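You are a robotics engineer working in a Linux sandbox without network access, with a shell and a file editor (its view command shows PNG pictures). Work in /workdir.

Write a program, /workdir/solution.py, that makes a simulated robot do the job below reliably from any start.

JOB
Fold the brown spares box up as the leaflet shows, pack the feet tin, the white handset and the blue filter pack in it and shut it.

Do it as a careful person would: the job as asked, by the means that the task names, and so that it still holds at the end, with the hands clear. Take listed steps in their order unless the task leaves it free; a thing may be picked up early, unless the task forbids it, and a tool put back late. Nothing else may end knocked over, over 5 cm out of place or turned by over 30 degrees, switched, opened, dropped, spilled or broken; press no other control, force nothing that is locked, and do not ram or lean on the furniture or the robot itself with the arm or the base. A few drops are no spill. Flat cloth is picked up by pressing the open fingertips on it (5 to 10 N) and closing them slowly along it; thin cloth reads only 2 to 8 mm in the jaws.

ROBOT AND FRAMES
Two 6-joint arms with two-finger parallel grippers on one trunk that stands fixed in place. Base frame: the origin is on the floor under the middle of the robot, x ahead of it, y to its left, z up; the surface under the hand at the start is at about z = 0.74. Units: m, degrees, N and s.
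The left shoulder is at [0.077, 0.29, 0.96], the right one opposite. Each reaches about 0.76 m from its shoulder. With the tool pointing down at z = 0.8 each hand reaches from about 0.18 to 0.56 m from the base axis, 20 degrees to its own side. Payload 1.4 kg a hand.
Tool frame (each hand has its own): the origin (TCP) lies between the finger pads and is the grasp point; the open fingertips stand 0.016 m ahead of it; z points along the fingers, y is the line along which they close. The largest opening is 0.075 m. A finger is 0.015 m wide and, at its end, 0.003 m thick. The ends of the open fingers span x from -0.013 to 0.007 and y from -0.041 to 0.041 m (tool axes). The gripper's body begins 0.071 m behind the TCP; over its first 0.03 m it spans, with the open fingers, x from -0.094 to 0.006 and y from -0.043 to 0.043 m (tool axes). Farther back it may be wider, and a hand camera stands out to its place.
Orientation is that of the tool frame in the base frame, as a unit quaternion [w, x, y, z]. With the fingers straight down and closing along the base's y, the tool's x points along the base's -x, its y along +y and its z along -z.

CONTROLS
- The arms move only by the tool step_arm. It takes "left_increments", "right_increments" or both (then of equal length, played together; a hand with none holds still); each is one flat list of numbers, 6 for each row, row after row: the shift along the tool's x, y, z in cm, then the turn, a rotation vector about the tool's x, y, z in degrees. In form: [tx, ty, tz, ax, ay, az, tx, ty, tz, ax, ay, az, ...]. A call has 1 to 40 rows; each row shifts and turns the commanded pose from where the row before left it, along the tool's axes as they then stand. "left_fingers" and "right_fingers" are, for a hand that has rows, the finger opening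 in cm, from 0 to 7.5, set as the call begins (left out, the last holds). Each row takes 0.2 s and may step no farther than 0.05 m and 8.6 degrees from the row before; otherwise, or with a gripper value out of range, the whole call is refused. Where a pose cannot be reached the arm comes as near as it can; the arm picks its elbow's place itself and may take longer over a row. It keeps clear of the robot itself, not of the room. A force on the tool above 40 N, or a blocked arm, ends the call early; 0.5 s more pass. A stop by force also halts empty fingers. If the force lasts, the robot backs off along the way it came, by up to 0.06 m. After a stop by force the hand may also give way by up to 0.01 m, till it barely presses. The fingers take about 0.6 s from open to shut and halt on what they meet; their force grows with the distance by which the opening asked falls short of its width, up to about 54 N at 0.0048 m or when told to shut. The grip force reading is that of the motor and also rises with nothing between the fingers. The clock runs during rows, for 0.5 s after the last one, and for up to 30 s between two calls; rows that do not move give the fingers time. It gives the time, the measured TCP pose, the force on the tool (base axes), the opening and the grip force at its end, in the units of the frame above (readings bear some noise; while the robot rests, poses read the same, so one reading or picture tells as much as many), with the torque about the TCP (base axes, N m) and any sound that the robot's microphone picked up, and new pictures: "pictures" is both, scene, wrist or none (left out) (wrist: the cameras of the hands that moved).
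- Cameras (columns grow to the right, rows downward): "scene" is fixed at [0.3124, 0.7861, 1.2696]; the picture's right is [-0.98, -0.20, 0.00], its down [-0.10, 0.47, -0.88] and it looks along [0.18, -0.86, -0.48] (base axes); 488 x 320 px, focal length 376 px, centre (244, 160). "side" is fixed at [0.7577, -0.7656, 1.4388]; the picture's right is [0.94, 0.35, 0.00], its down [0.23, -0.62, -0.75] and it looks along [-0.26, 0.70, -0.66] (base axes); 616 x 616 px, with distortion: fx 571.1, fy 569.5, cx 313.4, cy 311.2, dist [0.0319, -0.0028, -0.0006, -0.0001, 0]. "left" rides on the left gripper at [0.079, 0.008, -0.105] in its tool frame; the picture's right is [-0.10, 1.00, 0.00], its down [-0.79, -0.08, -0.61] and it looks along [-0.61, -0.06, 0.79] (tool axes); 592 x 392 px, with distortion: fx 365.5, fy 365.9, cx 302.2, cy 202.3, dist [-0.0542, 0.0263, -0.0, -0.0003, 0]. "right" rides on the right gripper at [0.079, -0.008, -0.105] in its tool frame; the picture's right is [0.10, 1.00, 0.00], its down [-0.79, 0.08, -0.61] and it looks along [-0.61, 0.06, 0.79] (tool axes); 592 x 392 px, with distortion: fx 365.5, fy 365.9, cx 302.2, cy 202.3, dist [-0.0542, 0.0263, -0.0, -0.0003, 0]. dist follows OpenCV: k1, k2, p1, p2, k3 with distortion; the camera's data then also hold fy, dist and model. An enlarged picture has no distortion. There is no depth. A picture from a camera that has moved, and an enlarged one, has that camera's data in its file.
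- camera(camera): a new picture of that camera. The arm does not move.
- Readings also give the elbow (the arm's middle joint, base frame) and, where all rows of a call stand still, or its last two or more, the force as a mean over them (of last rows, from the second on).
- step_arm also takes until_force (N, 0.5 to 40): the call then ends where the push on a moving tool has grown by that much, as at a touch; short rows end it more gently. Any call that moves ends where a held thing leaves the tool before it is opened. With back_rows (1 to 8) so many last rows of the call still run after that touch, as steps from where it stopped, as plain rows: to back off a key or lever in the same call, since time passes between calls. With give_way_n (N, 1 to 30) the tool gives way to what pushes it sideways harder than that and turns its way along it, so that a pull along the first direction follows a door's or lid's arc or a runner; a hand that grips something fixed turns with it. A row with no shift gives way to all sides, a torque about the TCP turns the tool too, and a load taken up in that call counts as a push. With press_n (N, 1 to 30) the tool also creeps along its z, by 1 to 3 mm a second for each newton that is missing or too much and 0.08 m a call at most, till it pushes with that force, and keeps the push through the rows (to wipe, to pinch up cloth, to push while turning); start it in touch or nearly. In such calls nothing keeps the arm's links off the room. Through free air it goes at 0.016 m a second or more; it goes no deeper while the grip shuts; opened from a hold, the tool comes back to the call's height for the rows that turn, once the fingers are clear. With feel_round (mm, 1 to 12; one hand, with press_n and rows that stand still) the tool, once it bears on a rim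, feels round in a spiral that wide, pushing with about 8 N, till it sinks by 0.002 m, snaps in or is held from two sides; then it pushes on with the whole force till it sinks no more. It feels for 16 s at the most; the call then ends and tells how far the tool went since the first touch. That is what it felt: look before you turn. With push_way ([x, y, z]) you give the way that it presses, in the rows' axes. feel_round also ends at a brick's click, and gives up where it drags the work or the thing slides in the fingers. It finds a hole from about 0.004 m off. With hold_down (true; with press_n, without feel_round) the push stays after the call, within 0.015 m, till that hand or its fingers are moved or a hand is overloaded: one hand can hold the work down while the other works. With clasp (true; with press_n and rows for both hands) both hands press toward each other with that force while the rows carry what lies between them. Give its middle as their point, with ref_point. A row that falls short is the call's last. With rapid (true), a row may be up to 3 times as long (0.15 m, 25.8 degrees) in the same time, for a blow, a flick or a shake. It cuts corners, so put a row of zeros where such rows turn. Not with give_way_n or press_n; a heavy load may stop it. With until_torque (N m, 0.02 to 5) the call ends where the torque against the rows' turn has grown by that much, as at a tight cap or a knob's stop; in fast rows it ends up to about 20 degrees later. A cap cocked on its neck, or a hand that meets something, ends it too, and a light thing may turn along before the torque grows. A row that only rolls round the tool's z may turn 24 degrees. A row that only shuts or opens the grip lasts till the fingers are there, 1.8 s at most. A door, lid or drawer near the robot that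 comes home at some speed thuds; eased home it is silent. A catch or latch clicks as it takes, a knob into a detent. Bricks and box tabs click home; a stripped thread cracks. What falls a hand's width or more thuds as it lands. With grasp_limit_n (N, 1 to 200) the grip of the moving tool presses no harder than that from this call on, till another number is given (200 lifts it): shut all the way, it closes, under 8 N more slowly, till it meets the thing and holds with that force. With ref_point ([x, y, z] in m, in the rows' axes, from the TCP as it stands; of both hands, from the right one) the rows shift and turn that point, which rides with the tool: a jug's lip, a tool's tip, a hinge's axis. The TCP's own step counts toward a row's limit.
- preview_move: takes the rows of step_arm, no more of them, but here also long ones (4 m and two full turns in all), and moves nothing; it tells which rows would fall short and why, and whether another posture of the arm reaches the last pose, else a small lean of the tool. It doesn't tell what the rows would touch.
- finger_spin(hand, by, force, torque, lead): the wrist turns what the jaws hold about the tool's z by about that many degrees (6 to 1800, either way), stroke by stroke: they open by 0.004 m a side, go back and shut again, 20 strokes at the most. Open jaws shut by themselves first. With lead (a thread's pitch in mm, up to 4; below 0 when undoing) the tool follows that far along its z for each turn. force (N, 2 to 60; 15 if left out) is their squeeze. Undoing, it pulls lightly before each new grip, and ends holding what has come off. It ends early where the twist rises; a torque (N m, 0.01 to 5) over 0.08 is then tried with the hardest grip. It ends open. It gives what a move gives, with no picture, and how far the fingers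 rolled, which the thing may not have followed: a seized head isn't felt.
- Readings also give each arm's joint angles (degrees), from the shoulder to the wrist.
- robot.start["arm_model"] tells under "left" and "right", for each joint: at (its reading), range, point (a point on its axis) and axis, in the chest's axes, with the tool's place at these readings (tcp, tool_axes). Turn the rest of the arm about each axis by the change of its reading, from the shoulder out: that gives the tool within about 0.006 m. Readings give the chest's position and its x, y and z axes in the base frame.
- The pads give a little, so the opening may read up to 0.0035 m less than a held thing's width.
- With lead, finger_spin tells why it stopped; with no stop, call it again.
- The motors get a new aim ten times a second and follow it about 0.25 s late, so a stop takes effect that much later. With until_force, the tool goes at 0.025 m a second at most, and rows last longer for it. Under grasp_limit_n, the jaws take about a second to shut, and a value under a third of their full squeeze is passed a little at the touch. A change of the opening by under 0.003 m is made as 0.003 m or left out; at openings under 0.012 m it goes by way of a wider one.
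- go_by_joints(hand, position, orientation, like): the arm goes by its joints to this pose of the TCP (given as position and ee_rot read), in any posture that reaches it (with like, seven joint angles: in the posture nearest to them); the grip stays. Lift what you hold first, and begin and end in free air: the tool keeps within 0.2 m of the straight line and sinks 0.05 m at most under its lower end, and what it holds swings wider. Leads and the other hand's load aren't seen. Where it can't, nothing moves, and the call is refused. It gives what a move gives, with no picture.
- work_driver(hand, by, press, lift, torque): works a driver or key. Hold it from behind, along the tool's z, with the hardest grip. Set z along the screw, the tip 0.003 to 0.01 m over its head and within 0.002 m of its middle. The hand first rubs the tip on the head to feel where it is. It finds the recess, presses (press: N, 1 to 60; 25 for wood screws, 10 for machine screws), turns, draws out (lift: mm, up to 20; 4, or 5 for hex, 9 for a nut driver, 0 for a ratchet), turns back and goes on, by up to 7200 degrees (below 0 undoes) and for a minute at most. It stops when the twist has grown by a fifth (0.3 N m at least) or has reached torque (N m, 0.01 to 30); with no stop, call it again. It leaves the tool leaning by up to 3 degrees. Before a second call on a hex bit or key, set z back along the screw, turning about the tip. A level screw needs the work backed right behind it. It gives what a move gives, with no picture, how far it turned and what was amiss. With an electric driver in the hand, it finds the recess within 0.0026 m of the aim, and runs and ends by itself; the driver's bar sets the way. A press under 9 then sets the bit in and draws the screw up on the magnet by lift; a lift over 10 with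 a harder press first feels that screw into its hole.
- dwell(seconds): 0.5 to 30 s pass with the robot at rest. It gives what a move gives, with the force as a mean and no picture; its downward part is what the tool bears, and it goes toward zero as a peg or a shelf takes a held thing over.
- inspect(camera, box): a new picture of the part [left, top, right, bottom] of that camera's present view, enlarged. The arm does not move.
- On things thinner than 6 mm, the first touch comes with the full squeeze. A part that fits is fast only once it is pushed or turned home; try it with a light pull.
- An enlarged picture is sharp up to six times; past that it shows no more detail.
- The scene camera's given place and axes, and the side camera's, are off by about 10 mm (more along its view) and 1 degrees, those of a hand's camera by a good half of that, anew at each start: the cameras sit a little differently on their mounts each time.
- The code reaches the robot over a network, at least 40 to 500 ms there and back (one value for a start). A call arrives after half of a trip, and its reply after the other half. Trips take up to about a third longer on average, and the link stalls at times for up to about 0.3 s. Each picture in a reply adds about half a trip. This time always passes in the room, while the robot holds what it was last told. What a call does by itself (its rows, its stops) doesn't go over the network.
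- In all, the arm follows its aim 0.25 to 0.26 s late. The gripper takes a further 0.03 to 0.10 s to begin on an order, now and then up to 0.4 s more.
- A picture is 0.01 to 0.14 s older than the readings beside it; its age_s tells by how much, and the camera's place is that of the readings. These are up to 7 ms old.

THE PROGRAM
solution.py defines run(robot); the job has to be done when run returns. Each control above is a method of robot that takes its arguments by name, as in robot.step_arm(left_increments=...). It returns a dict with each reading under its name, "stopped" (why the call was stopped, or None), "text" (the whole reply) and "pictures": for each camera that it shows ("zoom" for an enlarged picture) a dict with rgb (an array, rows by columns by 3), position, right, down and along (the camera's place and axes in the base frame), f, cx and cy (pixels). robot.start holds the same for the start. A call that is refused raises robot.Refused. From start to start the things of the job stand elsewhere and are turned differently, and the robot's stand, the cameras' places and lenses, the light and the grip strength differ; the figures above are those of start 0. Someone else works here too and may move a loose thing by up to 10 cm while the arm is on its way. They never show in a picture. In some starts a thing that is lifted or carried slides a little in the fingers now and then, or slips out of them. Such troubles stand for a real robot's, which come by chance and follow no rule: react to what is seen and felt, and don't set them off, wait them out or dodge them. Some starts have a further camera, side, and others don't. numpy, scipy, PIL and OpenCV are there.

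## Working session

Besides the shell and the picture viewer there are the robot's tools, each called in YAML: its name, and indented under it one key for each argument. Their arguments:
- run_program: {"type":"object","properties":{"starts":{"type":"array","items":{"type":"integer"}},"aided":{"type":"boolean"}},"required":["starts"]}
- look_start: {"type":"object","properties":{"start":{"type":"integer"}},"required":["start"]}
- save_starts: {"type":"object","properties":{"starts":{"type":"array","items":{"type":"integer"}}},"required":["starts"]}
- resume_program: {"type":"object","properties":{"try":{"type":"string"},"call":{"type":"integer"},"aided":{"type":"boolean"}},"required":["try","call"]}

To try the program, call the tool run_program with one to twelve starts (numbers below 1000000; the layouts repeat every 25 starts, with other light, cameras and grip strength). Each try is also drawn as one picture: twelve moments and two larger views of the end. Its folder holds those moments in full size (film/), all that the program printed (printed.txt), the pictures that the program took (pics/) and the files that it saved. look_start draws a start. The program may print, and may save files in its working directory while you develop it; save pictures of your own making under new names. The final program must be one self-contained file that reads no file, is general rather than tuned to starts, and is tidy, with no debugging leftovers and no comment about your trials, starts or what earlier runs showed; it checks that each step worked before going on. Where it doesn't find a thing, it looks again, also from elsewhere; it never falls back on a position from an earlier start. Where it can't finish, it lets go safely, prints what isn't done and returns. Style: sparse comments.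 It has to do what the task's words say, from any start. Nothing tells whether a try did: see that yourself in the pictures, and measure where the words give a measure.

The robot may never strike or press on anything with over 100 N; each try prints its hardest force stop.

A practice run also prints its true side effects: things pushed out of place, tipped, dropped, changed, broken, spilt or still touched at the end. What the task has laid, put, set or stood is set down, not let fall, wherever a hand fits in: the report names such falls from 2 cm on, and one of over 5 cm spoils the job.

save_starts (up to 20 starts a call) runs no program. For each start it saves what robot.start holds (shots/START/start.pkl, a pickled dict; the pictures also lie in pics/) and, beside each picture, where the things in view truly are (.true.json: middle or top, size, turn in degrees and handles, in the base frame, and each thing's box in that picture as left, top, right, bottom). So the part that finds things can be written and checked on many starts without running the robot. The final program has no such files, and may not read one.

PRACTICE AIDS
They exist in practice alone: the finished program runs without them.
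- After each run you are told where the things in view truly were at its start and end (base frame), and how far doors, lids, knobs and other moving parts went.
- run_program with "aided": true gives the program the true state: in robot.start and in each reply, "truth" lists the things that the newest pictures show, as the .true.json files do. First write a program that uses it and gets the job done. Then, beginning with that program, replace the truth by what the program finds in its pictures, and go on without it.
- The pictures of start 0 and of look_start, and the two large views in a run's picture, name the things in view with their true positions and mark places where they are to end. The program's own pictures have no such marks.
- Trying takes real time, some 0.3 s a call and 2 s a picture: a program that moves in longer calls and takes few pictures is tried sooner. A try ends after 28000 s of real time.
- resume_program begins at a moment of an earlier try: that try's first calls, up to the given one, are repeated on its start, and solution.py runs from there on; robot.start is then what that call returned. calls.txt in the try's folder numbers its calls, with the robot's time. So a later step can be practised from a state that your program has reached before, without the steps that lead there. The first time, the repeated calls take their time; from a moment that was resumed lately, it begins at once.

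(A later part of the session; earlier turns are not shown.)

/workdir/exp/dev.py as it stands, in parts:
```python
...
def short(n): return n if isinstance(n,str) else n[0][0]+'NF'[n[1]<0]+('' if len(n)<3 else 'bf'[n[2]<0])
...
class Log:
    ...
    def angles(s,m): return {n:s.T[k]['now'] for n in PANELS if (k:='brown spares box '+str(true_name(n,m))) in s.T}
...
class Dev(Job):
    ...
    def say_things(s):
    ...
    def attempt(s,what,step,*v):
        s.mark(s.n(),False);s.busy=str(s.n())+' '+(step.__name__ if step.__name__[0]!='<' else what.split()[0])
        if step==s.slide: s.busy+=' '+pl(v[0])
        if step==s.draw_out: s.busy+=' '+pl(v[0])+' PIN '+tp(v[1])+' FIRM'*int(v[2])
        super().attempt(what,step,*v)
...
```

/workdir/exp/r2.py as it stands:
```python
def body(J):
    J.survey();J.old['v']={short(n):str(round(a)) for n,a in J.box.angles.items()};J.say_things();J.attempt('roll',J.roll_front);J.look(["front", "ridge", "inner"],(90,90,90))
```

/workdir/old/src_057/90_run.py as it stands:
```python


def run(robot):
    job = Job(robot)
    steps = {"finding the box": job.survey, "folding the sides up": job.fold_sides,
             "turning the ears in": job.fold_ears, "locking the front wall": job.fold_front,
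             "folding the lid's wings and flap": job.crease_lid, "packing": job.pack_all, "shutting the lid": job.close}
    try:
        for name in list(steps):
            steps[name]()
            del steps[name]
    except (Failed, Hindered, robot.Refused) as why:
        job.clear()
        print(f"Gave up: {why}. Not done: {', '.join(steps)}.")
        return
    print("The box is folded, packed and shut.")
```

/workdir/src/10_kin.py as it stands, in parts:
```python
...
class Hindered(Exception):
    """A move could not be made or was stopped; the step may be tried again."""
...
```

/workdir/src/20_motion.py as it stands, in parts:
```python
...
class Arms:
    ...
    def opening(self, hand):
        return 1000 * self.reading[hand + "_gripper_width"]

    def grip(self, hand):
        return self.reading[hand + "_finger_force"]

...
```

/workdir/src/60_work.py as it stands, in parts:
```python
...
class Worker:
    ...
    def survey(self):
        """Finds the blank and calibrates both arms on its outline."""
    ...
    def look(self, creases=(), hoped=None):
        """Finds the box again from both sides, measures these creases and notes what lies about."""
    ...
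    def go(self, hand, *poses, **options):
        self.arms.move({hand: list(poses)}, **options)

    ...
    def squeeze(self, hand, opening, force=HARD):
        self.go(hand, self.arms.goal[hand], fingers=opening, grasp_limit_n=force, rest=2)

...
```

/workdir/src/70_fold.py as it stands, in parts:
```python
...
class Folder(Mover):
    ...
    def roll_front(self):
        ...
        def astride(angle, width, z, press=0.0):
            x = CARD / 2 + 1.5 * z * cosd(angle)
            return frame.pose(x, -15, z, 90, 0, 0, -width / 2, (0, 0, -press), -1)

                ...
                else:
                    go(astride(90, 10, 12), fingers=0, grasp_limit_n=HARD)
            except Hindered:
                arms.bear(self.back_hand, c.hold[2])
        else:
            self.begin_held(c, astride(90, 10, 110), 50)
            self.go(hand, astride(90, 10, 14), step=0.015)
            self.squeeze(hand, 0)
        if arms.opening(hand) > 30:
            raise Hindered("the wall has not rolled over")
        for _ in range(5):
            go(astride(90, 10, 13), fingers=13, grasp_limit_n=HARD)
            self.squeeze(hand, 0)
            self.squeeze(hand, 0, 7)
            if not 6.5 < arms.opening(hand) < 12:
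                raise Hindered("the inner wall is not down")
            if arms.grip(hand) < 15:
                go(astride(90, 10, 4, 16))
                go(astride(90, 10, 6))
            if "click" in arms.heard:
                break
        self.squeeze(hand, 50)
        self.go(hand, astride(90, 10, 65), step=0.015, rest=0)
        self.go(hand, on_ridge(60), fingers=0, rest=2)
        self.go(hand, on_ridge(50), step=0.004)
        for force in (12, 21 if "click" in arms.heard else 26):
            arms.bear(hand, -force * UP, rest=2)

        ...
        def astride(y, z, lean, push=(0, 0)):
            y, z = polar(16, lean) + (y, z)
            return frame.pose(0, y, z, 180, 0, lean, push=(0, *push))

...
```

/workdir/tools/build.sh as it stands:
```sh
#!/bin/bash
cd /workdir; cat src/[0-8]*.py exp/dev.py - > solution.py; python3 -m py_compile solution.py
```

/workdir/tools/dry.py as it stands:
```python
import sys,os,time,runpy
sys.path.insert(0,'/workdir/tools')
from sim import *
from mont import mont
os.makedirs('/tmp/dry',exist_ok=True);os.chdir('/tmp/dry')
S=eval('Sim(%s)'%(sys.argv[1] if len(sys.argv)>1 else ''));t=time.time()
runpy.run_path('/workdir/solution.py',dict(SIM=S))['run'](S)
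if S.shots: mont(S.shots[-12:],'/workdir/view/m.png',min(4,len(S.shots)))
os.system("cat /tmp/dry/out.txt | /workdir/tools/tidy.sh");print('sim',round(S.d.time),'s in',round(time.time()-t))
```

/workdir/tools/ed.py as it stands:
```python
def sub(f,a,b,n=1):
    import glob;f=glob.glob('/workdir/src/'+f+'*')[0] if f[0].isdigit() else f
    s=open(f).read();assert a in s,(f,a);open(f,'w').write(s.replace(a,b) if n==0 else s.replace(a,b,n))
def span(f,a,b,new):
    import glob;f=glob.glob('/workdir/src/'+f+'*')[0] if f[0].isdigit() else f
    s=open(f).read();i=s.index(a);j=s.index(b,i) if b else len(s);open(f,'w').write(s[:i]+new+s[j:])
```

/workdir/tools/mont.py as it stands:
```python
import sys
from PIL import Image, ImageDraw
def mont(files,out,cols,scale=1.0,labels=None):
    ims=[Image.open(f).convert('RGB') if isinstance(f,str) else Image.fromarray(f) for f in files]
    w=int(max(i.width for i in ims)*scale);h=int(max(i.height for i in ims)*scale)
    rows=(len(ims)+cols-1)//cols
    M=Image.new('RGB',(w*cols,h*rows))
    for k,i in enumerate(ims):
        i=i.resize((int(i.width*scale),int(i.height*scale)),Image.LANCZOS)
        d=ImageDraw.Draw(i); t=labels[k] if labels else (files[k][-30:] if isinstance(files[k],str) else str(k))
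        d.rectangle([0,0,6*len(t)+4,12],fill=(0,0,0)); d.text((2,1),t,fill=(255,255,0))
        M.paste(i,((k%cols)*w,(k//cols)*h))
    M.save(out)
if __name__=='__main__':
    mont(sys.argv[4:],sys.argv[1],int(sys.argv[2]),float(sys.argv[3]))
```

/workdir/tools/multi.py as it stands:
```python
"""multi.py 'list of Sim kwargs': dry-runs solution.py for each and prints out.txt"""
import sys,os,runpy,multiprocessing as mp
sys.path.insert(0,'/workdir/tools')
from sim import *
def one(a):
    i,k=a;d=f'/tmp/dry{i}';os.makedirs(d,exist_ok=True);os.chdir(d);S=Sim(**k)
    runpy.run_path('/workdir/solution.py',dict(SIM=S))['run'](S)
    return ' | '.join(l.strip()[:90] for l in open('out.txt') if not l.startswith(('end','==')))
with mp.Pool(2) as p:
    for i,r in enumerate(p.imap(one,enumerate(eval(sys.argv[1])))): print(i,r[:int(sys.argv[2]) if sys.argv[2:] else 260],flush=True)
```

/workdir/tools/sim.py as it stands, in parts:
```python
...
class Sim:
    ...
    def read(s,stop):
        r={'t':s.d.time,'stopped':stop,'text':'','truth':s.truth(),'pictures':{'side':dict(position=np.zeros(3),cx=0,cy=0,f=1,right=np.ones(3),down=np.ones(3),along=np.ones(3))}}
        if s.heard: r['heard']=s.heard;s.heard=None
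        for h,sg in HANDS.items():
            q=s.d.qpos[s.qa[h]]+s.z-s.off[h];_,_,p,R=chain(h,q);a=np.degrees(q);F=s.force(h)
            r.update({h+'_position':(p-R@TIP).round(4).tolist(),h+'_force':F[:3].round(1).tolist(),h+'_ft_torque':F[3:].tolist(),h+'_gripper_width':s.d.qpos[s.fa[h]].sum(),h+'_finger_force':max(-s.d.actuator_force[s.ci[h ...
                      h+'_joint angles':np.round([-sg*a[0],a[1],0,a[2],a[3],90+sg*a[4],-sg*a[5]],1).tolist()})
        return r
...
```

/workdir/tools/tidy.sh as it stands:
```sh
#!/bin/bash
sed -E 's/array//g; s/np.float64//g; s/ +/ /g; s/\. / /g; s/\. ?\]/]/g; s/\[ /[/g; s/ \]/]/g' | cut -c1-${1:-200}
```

```bash
cd /workdir; export OMP_NUM_THREADS=1; (echo "TRACE=('roll_front',)"; cat exp/r2.py) | tools/build.sh; python3 tools/dry.py "box=(.40,.10,-180),edge=.2,mu=(.8,.5,1),pre={'side':155,'ear':162,'front wall':82,'top':70,'inner wall':114}" > /dev/null; cut -c1-120 /tmp/dry/out.txt | sed 's/\. /,/g; s/  */ /g; s/roll_ //' | tail -n +8 | head -52
```

```text
 24 l [ 15,-79, 65.] w61 [ 3,-2, 3.] 
 26 l [ 15,-83, 58.] w47 [ 3,-1, 2.] front=79
 28 l [ 14,-77, 46.] w41 [-3,-5, 1.] front=81
 30 l [ 15,-76, 23.] w41 [ 2,-1, 3.] at=400,100,-89.9 front=83 ridge=52 inner=88 sN=90 eNf=89 sF=90 eFf=89
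 32 l [ 16,-77, 15.] w33 [-1, 2, 4.] front=86 ridge=58 inner=95
 34 l [ 16,-78, 12.] w25 [-1, 2, 4.] front=87 ridge=60 inner=100 eNf=90 eFf=90
 36 l [ 16,-81, 11.] w16 [-3, 3, 2.] at=400,100,-90.0 front=89 ridge=63 inner=108
 38 l [ 16,-84, 11.] w7 [0,2,6.] front=90 ridge=55 inner=125 sN=88 eNf=89 sF=88 eFf=89
 40 l [ 16,-81, 11.] w13 [-2, 1,-2.] front=89 ridge=57 inner=116 eNf=90 eFf=90
 42 l [ 16,-84, 11.] w7 [-2, 2,-2.] front=90 ridge=52 inner=128 eNf=89 eFf=89
 44 l [ 16,-83, 11.] w8 [-3, 2,-2.] ridge=57 inner=123 eNf=90 eFf=90
 46 l [ 15,-83, 3.] w9 [-0, 0,16.] ridge=66 inner=114 sN=89 sF=89
 48 l [ 16,-83, 3.] w9 [-2, 2,-2.] ridge=65 inner=115
 50 l [ 16,-82, 5.] w13 [ 0, 2,-6.] front=89 ridge=61 inner=113
 52 l [ 16,-84, 6.] w7 [ 0, 2,-5.] front=90 ridge=52 inner=128 sN=88 eNf=89 sF=88 eFf=89
 54 l [ 16,-84, 7.] w8 [-0, 0,-5.] ridge=57 inner=123 eNf=90 eFf=90
 56 l [ 16,-84, 3.] w9 [ 0, 1,16.] ridge=63 inner=117
 58 l [ 16,-84, 3.] w9 [-2, 1,-2.] ridge=62
 60 l [ 16,-82, 5.] w13 [ 0, 2,-6.] front=89 ridge=60 inner=114
 62 l [ 16,-84, 6.] w7 [-0, 3,-6.] front=90 ridge=51 inner=129 eNf=89 eFf=89
 64 l [ 16,-84, 6.] w8 [ 0, 1,-5.] ridge=57 inner=123 eNf=90 eFf=90
 66 l [ 16,-84, 3.] w9 [ 0, 1,16.] ridge=63 inner=117
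 68 l [ 16,-84, 3.] w9 [-2, 1,-2.] 
 70 l [ 16,-82, 6.] w13 [ 0, 2,-5.] front=89 ridge=59 inner=115
 72 l [ 16,-84, 6.] w7 [ 0, 1,-5.] front=90 ridge=51 inner=129 eNf=89 eFf=89
 74 l [ 16,-84, 7.] w8 [ 0, 1,-5.] ridge=57 inner=123 eNf=90 eFf=90
 76 l [ 16,-84, 3.] w9 [ 0, 0,16.] ridge=63 inner=117
 78 l [ 16,-84, 3.] w9 [-2, 1,-2.] 
 80 l [ 17,-82, 6.] w13 [ 0, 2,-5.] front=89 ridge=59 inner=115
 82 l [ 17,-84, 6.] w7 [ 0,-1,-5.] front=90 ridge=51 inner=129 eNf=89 eFf=89
 84 l [ 17,-84, 7.] w8 [ 0, 1,-5.] ridge=57 inner=123 eNf=90 eFf=90
 86 l [ 16,-84, 3.] w9 [ 0, 1,16.] ridge=63 inner=117
 88 l [ 16,-84, 3.] w9 [-2, 1,-2.] 
 90 l [ 17,-79, 6.] w50 [-2, 2,-1.] at=400,100,-90.1 front=82 ridge=46 inner=88 eNf=89 eFf=89
 92 l [ 13,-86, 64.] w50 [ 0, 0,-2.] front=45 ridge=35 inner=71 eNf=88 eFf=88
 94 l [ 5,-83, 62.] w-3 [ 3,-1, 1.] ridge=36
 96 l [ 4,-82, 54.] w-3 [0,0,3.] front=42 ridge=40 inner=79
0 roll_front > at=400,100,-90.1 ridge=36 inner=72 sN=88 eNf=91 sF=88 eFf=91 tin=372,302,57 
end 06:37 06:37 110 cpu 9 at=400,100,-90.1 front=42 ridge=36 inner=72 sN=88 eNf=91 eNb=90 sF=88 eFf=91 eFb=90
```

```bash
cd /workdir; export OMP_NUM_THREADS=1; python3 - <<'E'
exec(open('tools/ed.py').read())
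span('70','''        if arms.opening(hand) > 30:''','''        self.squeeze(hand, 50)''','''        for tries in range(5):
            if tries:
                go(astride(90, 12, 15, -3), fingers=15)
                go(astride(90, 10, 15), fingers=0, grasp_limit_n=7)
            self.squeeze(hand, 0, 7)
            if not 6.5 < arms.opening(hand) < 12:
                raise Hindered("the wall has not rolled over")
            if arms.grip(hand) < 15 + 2 * tries:
                go(astride(90, 10, 4, 16))
                go(astride(90, 10, 6))
            if "click" in arms.heard:
                break
''')
E
cat > exp/r2.py <<'E'
def body(J):
    J.survey();J.old['v']={short(n):str(round(a)) for n,a in J.box.angles.items()};J.say_things();W=["front", "ridge", "inner"]
    if J.box.angles['inner']>50: J.attempt('c',J.crease_ridge);J.look(W)
    J.attempt('roll',J.roll_front);J.look(W,(90,90,90))
E
(echo ""; cat exp/r2.py) | tools/build.sh; python3 tools/multi.py "[dict(box=(.40,.10,-180),edge=.2,mu=mu,seed=i,items={'feet tin':(.6,.4,0),'white handset':(.7,.2,0),'blue filter pack':(.7,-.3,0)},pre={'side':155,'ear':162,'front wall':f,'top':t,'inner wall':w}) for f,t,w in ((50,90,32),(82,70,114),(85,72,132),(82,85,80)) for i,mu in enumerate([(.8,.5,1),(.5,.5,1.2)])]" 330
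```

```text
0 heard click, click | 0 roll_front > at=400,99,-90.0 front=90 ridge=91 inner=90 sN=89 sF=89
1 heard click, click | 0 roll_front > at=400,99,-90.0 front=90 ridge=91 inner=90 sN=89 sF=89
2 0 crease_ridge > at=400,100,-90.0 front=43 ridge=36 inner=58 | 48 roll_front > at=399,100,-89.9 front=42 inner=69 sN=88 eNf=92 sF=88 eFf=92
3 0 crease_ridge > at=400,100,-90.0 front=43 ridge=36 inner=63 | 48 roll_front > at=399,100,-90.0 front=42 inner=70 sN=88 eNf=92 sF=88 eFf=92
4 0 crease_ridge > at=400,100,-90.0 front=40 ridge=37 inner=73 | 48 roll_front > front=42 inner=74 sN=88 eNf=91 sF=88 eFf=91
5 0 crease_ridge > at=400,100,-90.0 front=39 ridge=37 inner=74 | 48 roll_front > at=399,100,-89.9 front=42 sN=88 eNf=91 sF=88 eFf=91
6 heard click, click | 0 roll_front > at=400,100,-90.0 front=90 ridge=91 inner=90 sN=89 sF=89
7 heard click, click | 0 roll_front > at=400,100,-90.0 front=90 ridge=91 inner=90 sN=89 sF=89
```

```bash
cd /workdir; ls; wc -l src/*.py
```

```text
__pycache__
exp
old
pics
runs
shots
solution.py
src
start0
tools
view
  204 src/10_kin.py
  159 src/20_motion.py
  124 src/30_plan.py
  114 src/40_box.py
  271 src/50_sight.py
  172 src/55_table.py
  208 src/60_work.py
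  148 src/65_move.py
  333 src/70_fold.py
  139 src/75_order.py
   77 src/80_job.py
   16 src/90_run.py
 1965 total
```

```bash
cd /workdir; cat src/75_order.py src/80_job.py src/90_run.py
```

```text
# ---------------------------------------------------------------- keeping the work in order

class Arranger(Folder):
    """Keeps the box where both hands reach it, with nothing in their way, and repeats steps."""

    def attempt(self, what, step, *values):
        try:
            step(*values)
        except Hindered as why:
            print(f"{what}: {why}")
        self.clear()

    def loose_things(self):
        return [thing for thing in self.things if thing.place is not None and not self.holds(thing)]

    def holds(self, thing):
        return self.box.angles["front"] > 80 and np.abs(self.box.frame.local(thing.outline())[:, :2]).max() < HALF

    def needed(self, places, creases):
        """For each place of the box, the points that it and the fingers at these creases take up."""
        shape = Shape(self.box.angles)
        local = shape.rim()[0]
        if creases:
            points, outward, _ = shape.rim(carried_by(creases))
            local = np.r_[local, (points + 25 * outward)[points[:, 2] < 30]]
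        x, y = local[::4, :2].T / 1000 * [[self.box.mirror], [1]]
        cos, sin = np.cos(places[:, 2:]), np.sin(places[:, 2:])
        return places[:, None, :2] + np.stack([x * sin + y * cos, y * sin - x * cos], -1)

    def drawbacks(self, places, creases, spare=0.0):
        """How badly each place of the box suits the work at these creases; without any, the packing."""
        box, table = self.box, self.table
        x, y, askew = places[:, 0], box.mirror * places[:, 1], wrap(np.degrees(places[:, 2]) + 90 * box.mirror)
        points = self.needed(places, creases)
        cost = ((x - 0.4) / 0.025) ** 2 + ((y - (0.1 if creases else 0.07)) / 0.03) ** 2 + (askew / 3.5) ** 2
        shortfalls = [table.edge + 0.075 - x, 0.004 - table.at(table.off_cloth, points).min(1)]
        if creases and creases[0] in (("side", NEAR), ("wing", NEAR)) and box.angles[creases[0]] < 50:
            brink = self.crease_frame(creases[0]).at((WALL if "side" in creases[0] else WING) * cosd(box.angles[creases[0]]),
                                                     0 if "side" in creases[0] else 226)
            u, v, _ = box.frame.local(brink) / 1000
            inside = x + box.mirror * u * np.sin(places[:, 2]) + v * np.cos(places[:, 2]) - table.edge
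            shortfalls += [0.38 - x, np.minimum(inside + 0.014, 0.026 - inside)]
        cost += ((np.maximum(np.array(shortfalls) + spare, 0) / 0.003) ** 2).sum(0)
        for thing in self.loose_things():
            cost += 3 * (table.at(table.off(thing.outline()), points).min(1) < 0.008 + spare)
        return cost

    def free_blank(self):
        """Draws the blank clear of any cloth in short strokes, watching that none comes along."""
        box, table, caught = self.box, self.table, False
        for tries in range(8):
            shape = Shape(box.angles)
            off_blank = table.off(*[box.frame.world(shape.rim([name])[0]) for name in PANELS])
            near, lying_on = (table.points[table.cloth & (off_blank < gap)] for gap in (0.012, 0.004))
            if len(near) < 5:
                return
            places = box.place + np.mgrid[-0.05:0.051:0.01, -0.03:0.031:0.01, -0.1:0.11:0.05].reshape(3, -1).T
            start, best = box.place, places[np.argmin(self.drawbacks(places, (), 0.03))]
            beside = table.points[(table.off_cloth < -0.007) & (off_blank > (0.024 if caught else 0.016))]
            if len(lying_on) < 5 or not len(beside):
                self.attempt("sliding the box", self.slide, best)
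            elif tries < 6:
                pin = beside[np.argmin((cdist(beside, lying_on) ** 2).mean(1))] + 0.004 * UP
                self.attempt("drawing the box out", self.draw_out, best, pin, caught)
            else:
                raise Failed("the box is caught in cloth")
            table.update(self.look() + self.views_of(nearer_hand(near.mean(0)), near.mean(0), 0.35), off_blank < 0.03)
            caught = caught or tries > 0 or np.hypot(*(box.place - start)[:2]) < 0.45 * np.hypot(*(best - start)[:2])

    def settle(self, creases=()):
        """Slides the box to a better place if need be, and takes the things out of its way."""
        box, table = self.box, self.table
        places = np.mgrid[0.33:0.47:0.004, 0.02:0.22:0.008, -96:-83:2].reshape(3, -1).T
        places *= (1, box.mirror, np.radians(box.mirror))
        for _ in range(10):
            best = places[np.argmin(self.drawbacks(places, creases, 0.003))]
            way = np.array([(*box.place[:2], wrap(box.place[2], 2 * np.pi)), best])
            staying = np.subtract(*self.drawbacks(way, creases)) < 4
            way = way[[0, 0]] if staying else way
            taken = [*self.needed(np.linspace(*way, 12), ()), self.needed(way, creases)[1]]
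            off_way = table.off(*taken)
            in_way = [thing for thing in self.loose_things() if table.at(off_way, thing.outline()).min() < 0.005]
            if in_way:
                self.locate(in_way[0])
                self.attempt("making room", self.park, in_way[0], taken + [self.needed(way, ["front", "back"])[1]])
                self.look()
            elif staying:
                return
            else:
                self.attempt("sliding the box", self.slide, best)
                table.update(self.look(), off_way < 0.02)

    def room_round(self, thing, places, taken):
        """How far a thing would lie from everything else at each of these places."""
        table = self.table
        others = [t.outline() for t in self.things if t is not thing and t.place is not None]
        room = np.minimum.reduce([table.inland, table.off_cloth, table.off(*taken, *others)])
        return np.array([table.at(room, thing.outline(place)).min() for place in places])

    def places_near(self, thing, turns):
        """Places round a thing, those first that are near it and within easy reach."""
        moves = np.mgrid[-0.3:0.2:0.012, -0.24:0.25:0.012].reshape(2, -1).T
        reach = np.linalg.norm(thing.place[:2] + moves - arm_base(nearer_hand(thing.place))[:2], axis=1)
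        order = np.argsort(np.linalg.norm(moves, axis=1) + 4 * np.maximum(np.abs(reach - 0.36) - 0.11, 0))
        return np.array([(*(thing.place[:2] + move), turn) for move in moves[order] for turn in turns])

    def fetch(self, thing, place, into_box=False):
        """Carries a thing to a place; if it lies too far off to be picked up, draws it nearer."""
        try:
            self.carry(thing, place, into_box)
        except Cramped:
            places, rim = self.places_near(thing, thing.place[2:]), [self.box.rim()]
            now = self.room_round(thing, [thing.place], rim)[0]
            for t in (1.0, 0.8, 0.6, 0.4, 0.2):
                room = self.room_round(thing, thing.place + t * (places - thing.place), rim)
                places = places[room > min(now - 0.004 + 0.03 * t, 0.02 * t)]
            if not len(places) or self.holds(thing):
                raise
            self.draw_in(thing, places[0])

    def park(self, thing, taken):
        places = self.places_near(thing, (thing.place[2], 0))
        places = places[self.room_round(thing, places, taken) > 0.02]
        if not len(places):
            raise Hindered(f"there is no free place for the {thing.name}")
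        self.fetch(thing, places[0])

    def repeat(self, what, step, done, creases, tries=4, will_do=None, hoped=None):
        """Does a step and looks, until it is done."""
        for self.retries in range(tries):
            if done():
                return
            self.settle(creases)
            self.attempt(what, step)
            self.look(creases, hoped)
        if not (will_do or done)():
            raise Failed(what)


# ---------------------------------------------------------------- the job

class Job(Arranger):
    def fold_sides(self):
        angles = self.box.angles
        for k in (FAR, NEAR):
            side = "side", k
            self.repeat("raising a side", lambda: self.pinch(side, WALL, (-40, 0, 40, 3), 135),
                        lambda: angles[side] > 50, [side], 12)
        for k in (FAR, NEAR):
            side = "side", k
            self.repeat("setting a side upright", lambda: self.push_side(k, 20 - 2.5 * self.retries),
                        lambda: angles[side] > 82, carried_by([side]), 3, lambda: angles[side] > 72)

    def fold_ear(self, k, end):
        angles, ear = self.box.angles, ("ear", k, end)
        least, top = (87, 182) if end == BACK else (82, 172)
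        self.repeat("turning an ear in", lambda: self.sweep_ear(k, end, top + 7 * (self.retries + (k == FAR))),
                    lambda: angles[ear] > least, [("side", k), ear], 4, lambda: angles[ear] > least - 8, (80, 90))

    def fold_ears(self):
        for end in (BACK, FRONT):
            for k in (NEAR, FAR):
                self.fold_ear(k, end)

    def fold_front(self):
        angles, wall = self.box.angles, ["front", "ridge", "inner"]

        def turned():
            return sum(angles[name] for name in wall)

        def standing():
            return angles["front"] > 78

        self.repeat("lifting the inner wall's edge",
                    lambda: self.pinch("inner", INNER + RIDGE / 2, (-13, -12, -11, 3), 75, (14, 15, 16, 1), 20, [90]),
                    lambda: turned() > 23 - self.retries, ["inner"], 10)
        for k in (NEAR, FAR):
            self.repeat("setting a side upright", lambda: self.push_side(k),
                        lambda: angles["side", k] > 84, [("side", k)], 1, lambda: True)
        self.repeat("creasing the front wall's top", self.crease_ridge, lambda: turned() > 70, wall[:2], hoped=(22, 46))
        self.repeat("locking the front wall", self.roll_front, lambda: standing() and "click" in self.arms.heard, wall,
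                    5, standing, (90, 90, 90))
        angles.update(dict.fromkeys(wall + [(name, k, *end) for k in (NEAR, FAR) for name, *end in (["side"], ["ear", FRONT])], 89.5))

    def crease_lid(self):
        angles = self.box.angles
        for k in (FAR, NEAR):
            wing = "wing", k
            self.repeat("folding a wing of the lid", lambda: self.pinch(wing, WING, (200, 226, 252, 3), 170),
                        lambda: angles[wing] > 84, [wing], 12, lambda: angles[wing] > 76)
        self.repeat("folding the lid's flap", lambda: self.pinch("flap", FLAP, (-20, 0, 20, 3), 95, inside=30),
                    lambda: angles["flap"] > 26, ["flap"], 10, lambda: angles["flap"] > 18)

    def pack(self, thing):
        for _ in range(9):
            self.locate(thing)
            frame = self.box.frame
            slot = np.r_[frame.at(*thing.slot[:2])[:2], bearing(frame.axes[:, 0]) + thing.slot[2]]
            if self.holds(thing) and np.hypot(*(thing.place - slot)[:2]) < 0.012:
                return
            self.attempt(f"packing the {thing.name}", self.fetch, thing, slot, True)
            self.look()
        if not self.holds(thing):
            raise Failed(f"packing the {thing.name}")

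    def pack_all(self):
        for thing in self.things:
            self.settle()
            self.pack(thing)

    def close(self):
        angles, lid = self.box.angles, ["back", "lid", "flap"]
        self.repeat("raising the back wall", self.raise_lid, lambda: angles["back"] > 15, lid, hoped=(25, 0, 52))
        self.repeat("shutting the lid", self.shut_lid, lambda: angles["back"] + angles["lid"] > 174, lid, hoped=(89, 91, 88))


def run(robot):
    job = Job(robot)
    steps = {"finding the box": job.survey, "freeing it": job.free_blank, "folding the sides up": job.fold_sides,
             "turning the ears in": job.fold_ears, "locking the front wall": job.fold_front,
             "folding the lid's wings and flap": job.crease_lid, "packing": job.pack_all, "shutting the lid": job.close}
    try:
        for name in list(steps):
            steps[name]()
            del steps[name]
    except (Failed, Hindered, robot.Refused) as why:
        job.clear()
        print(f"Gave up: {why}. Not done: {', '.join(steps)}.")
        return
    print("The box is folded, packed and shut.")
```

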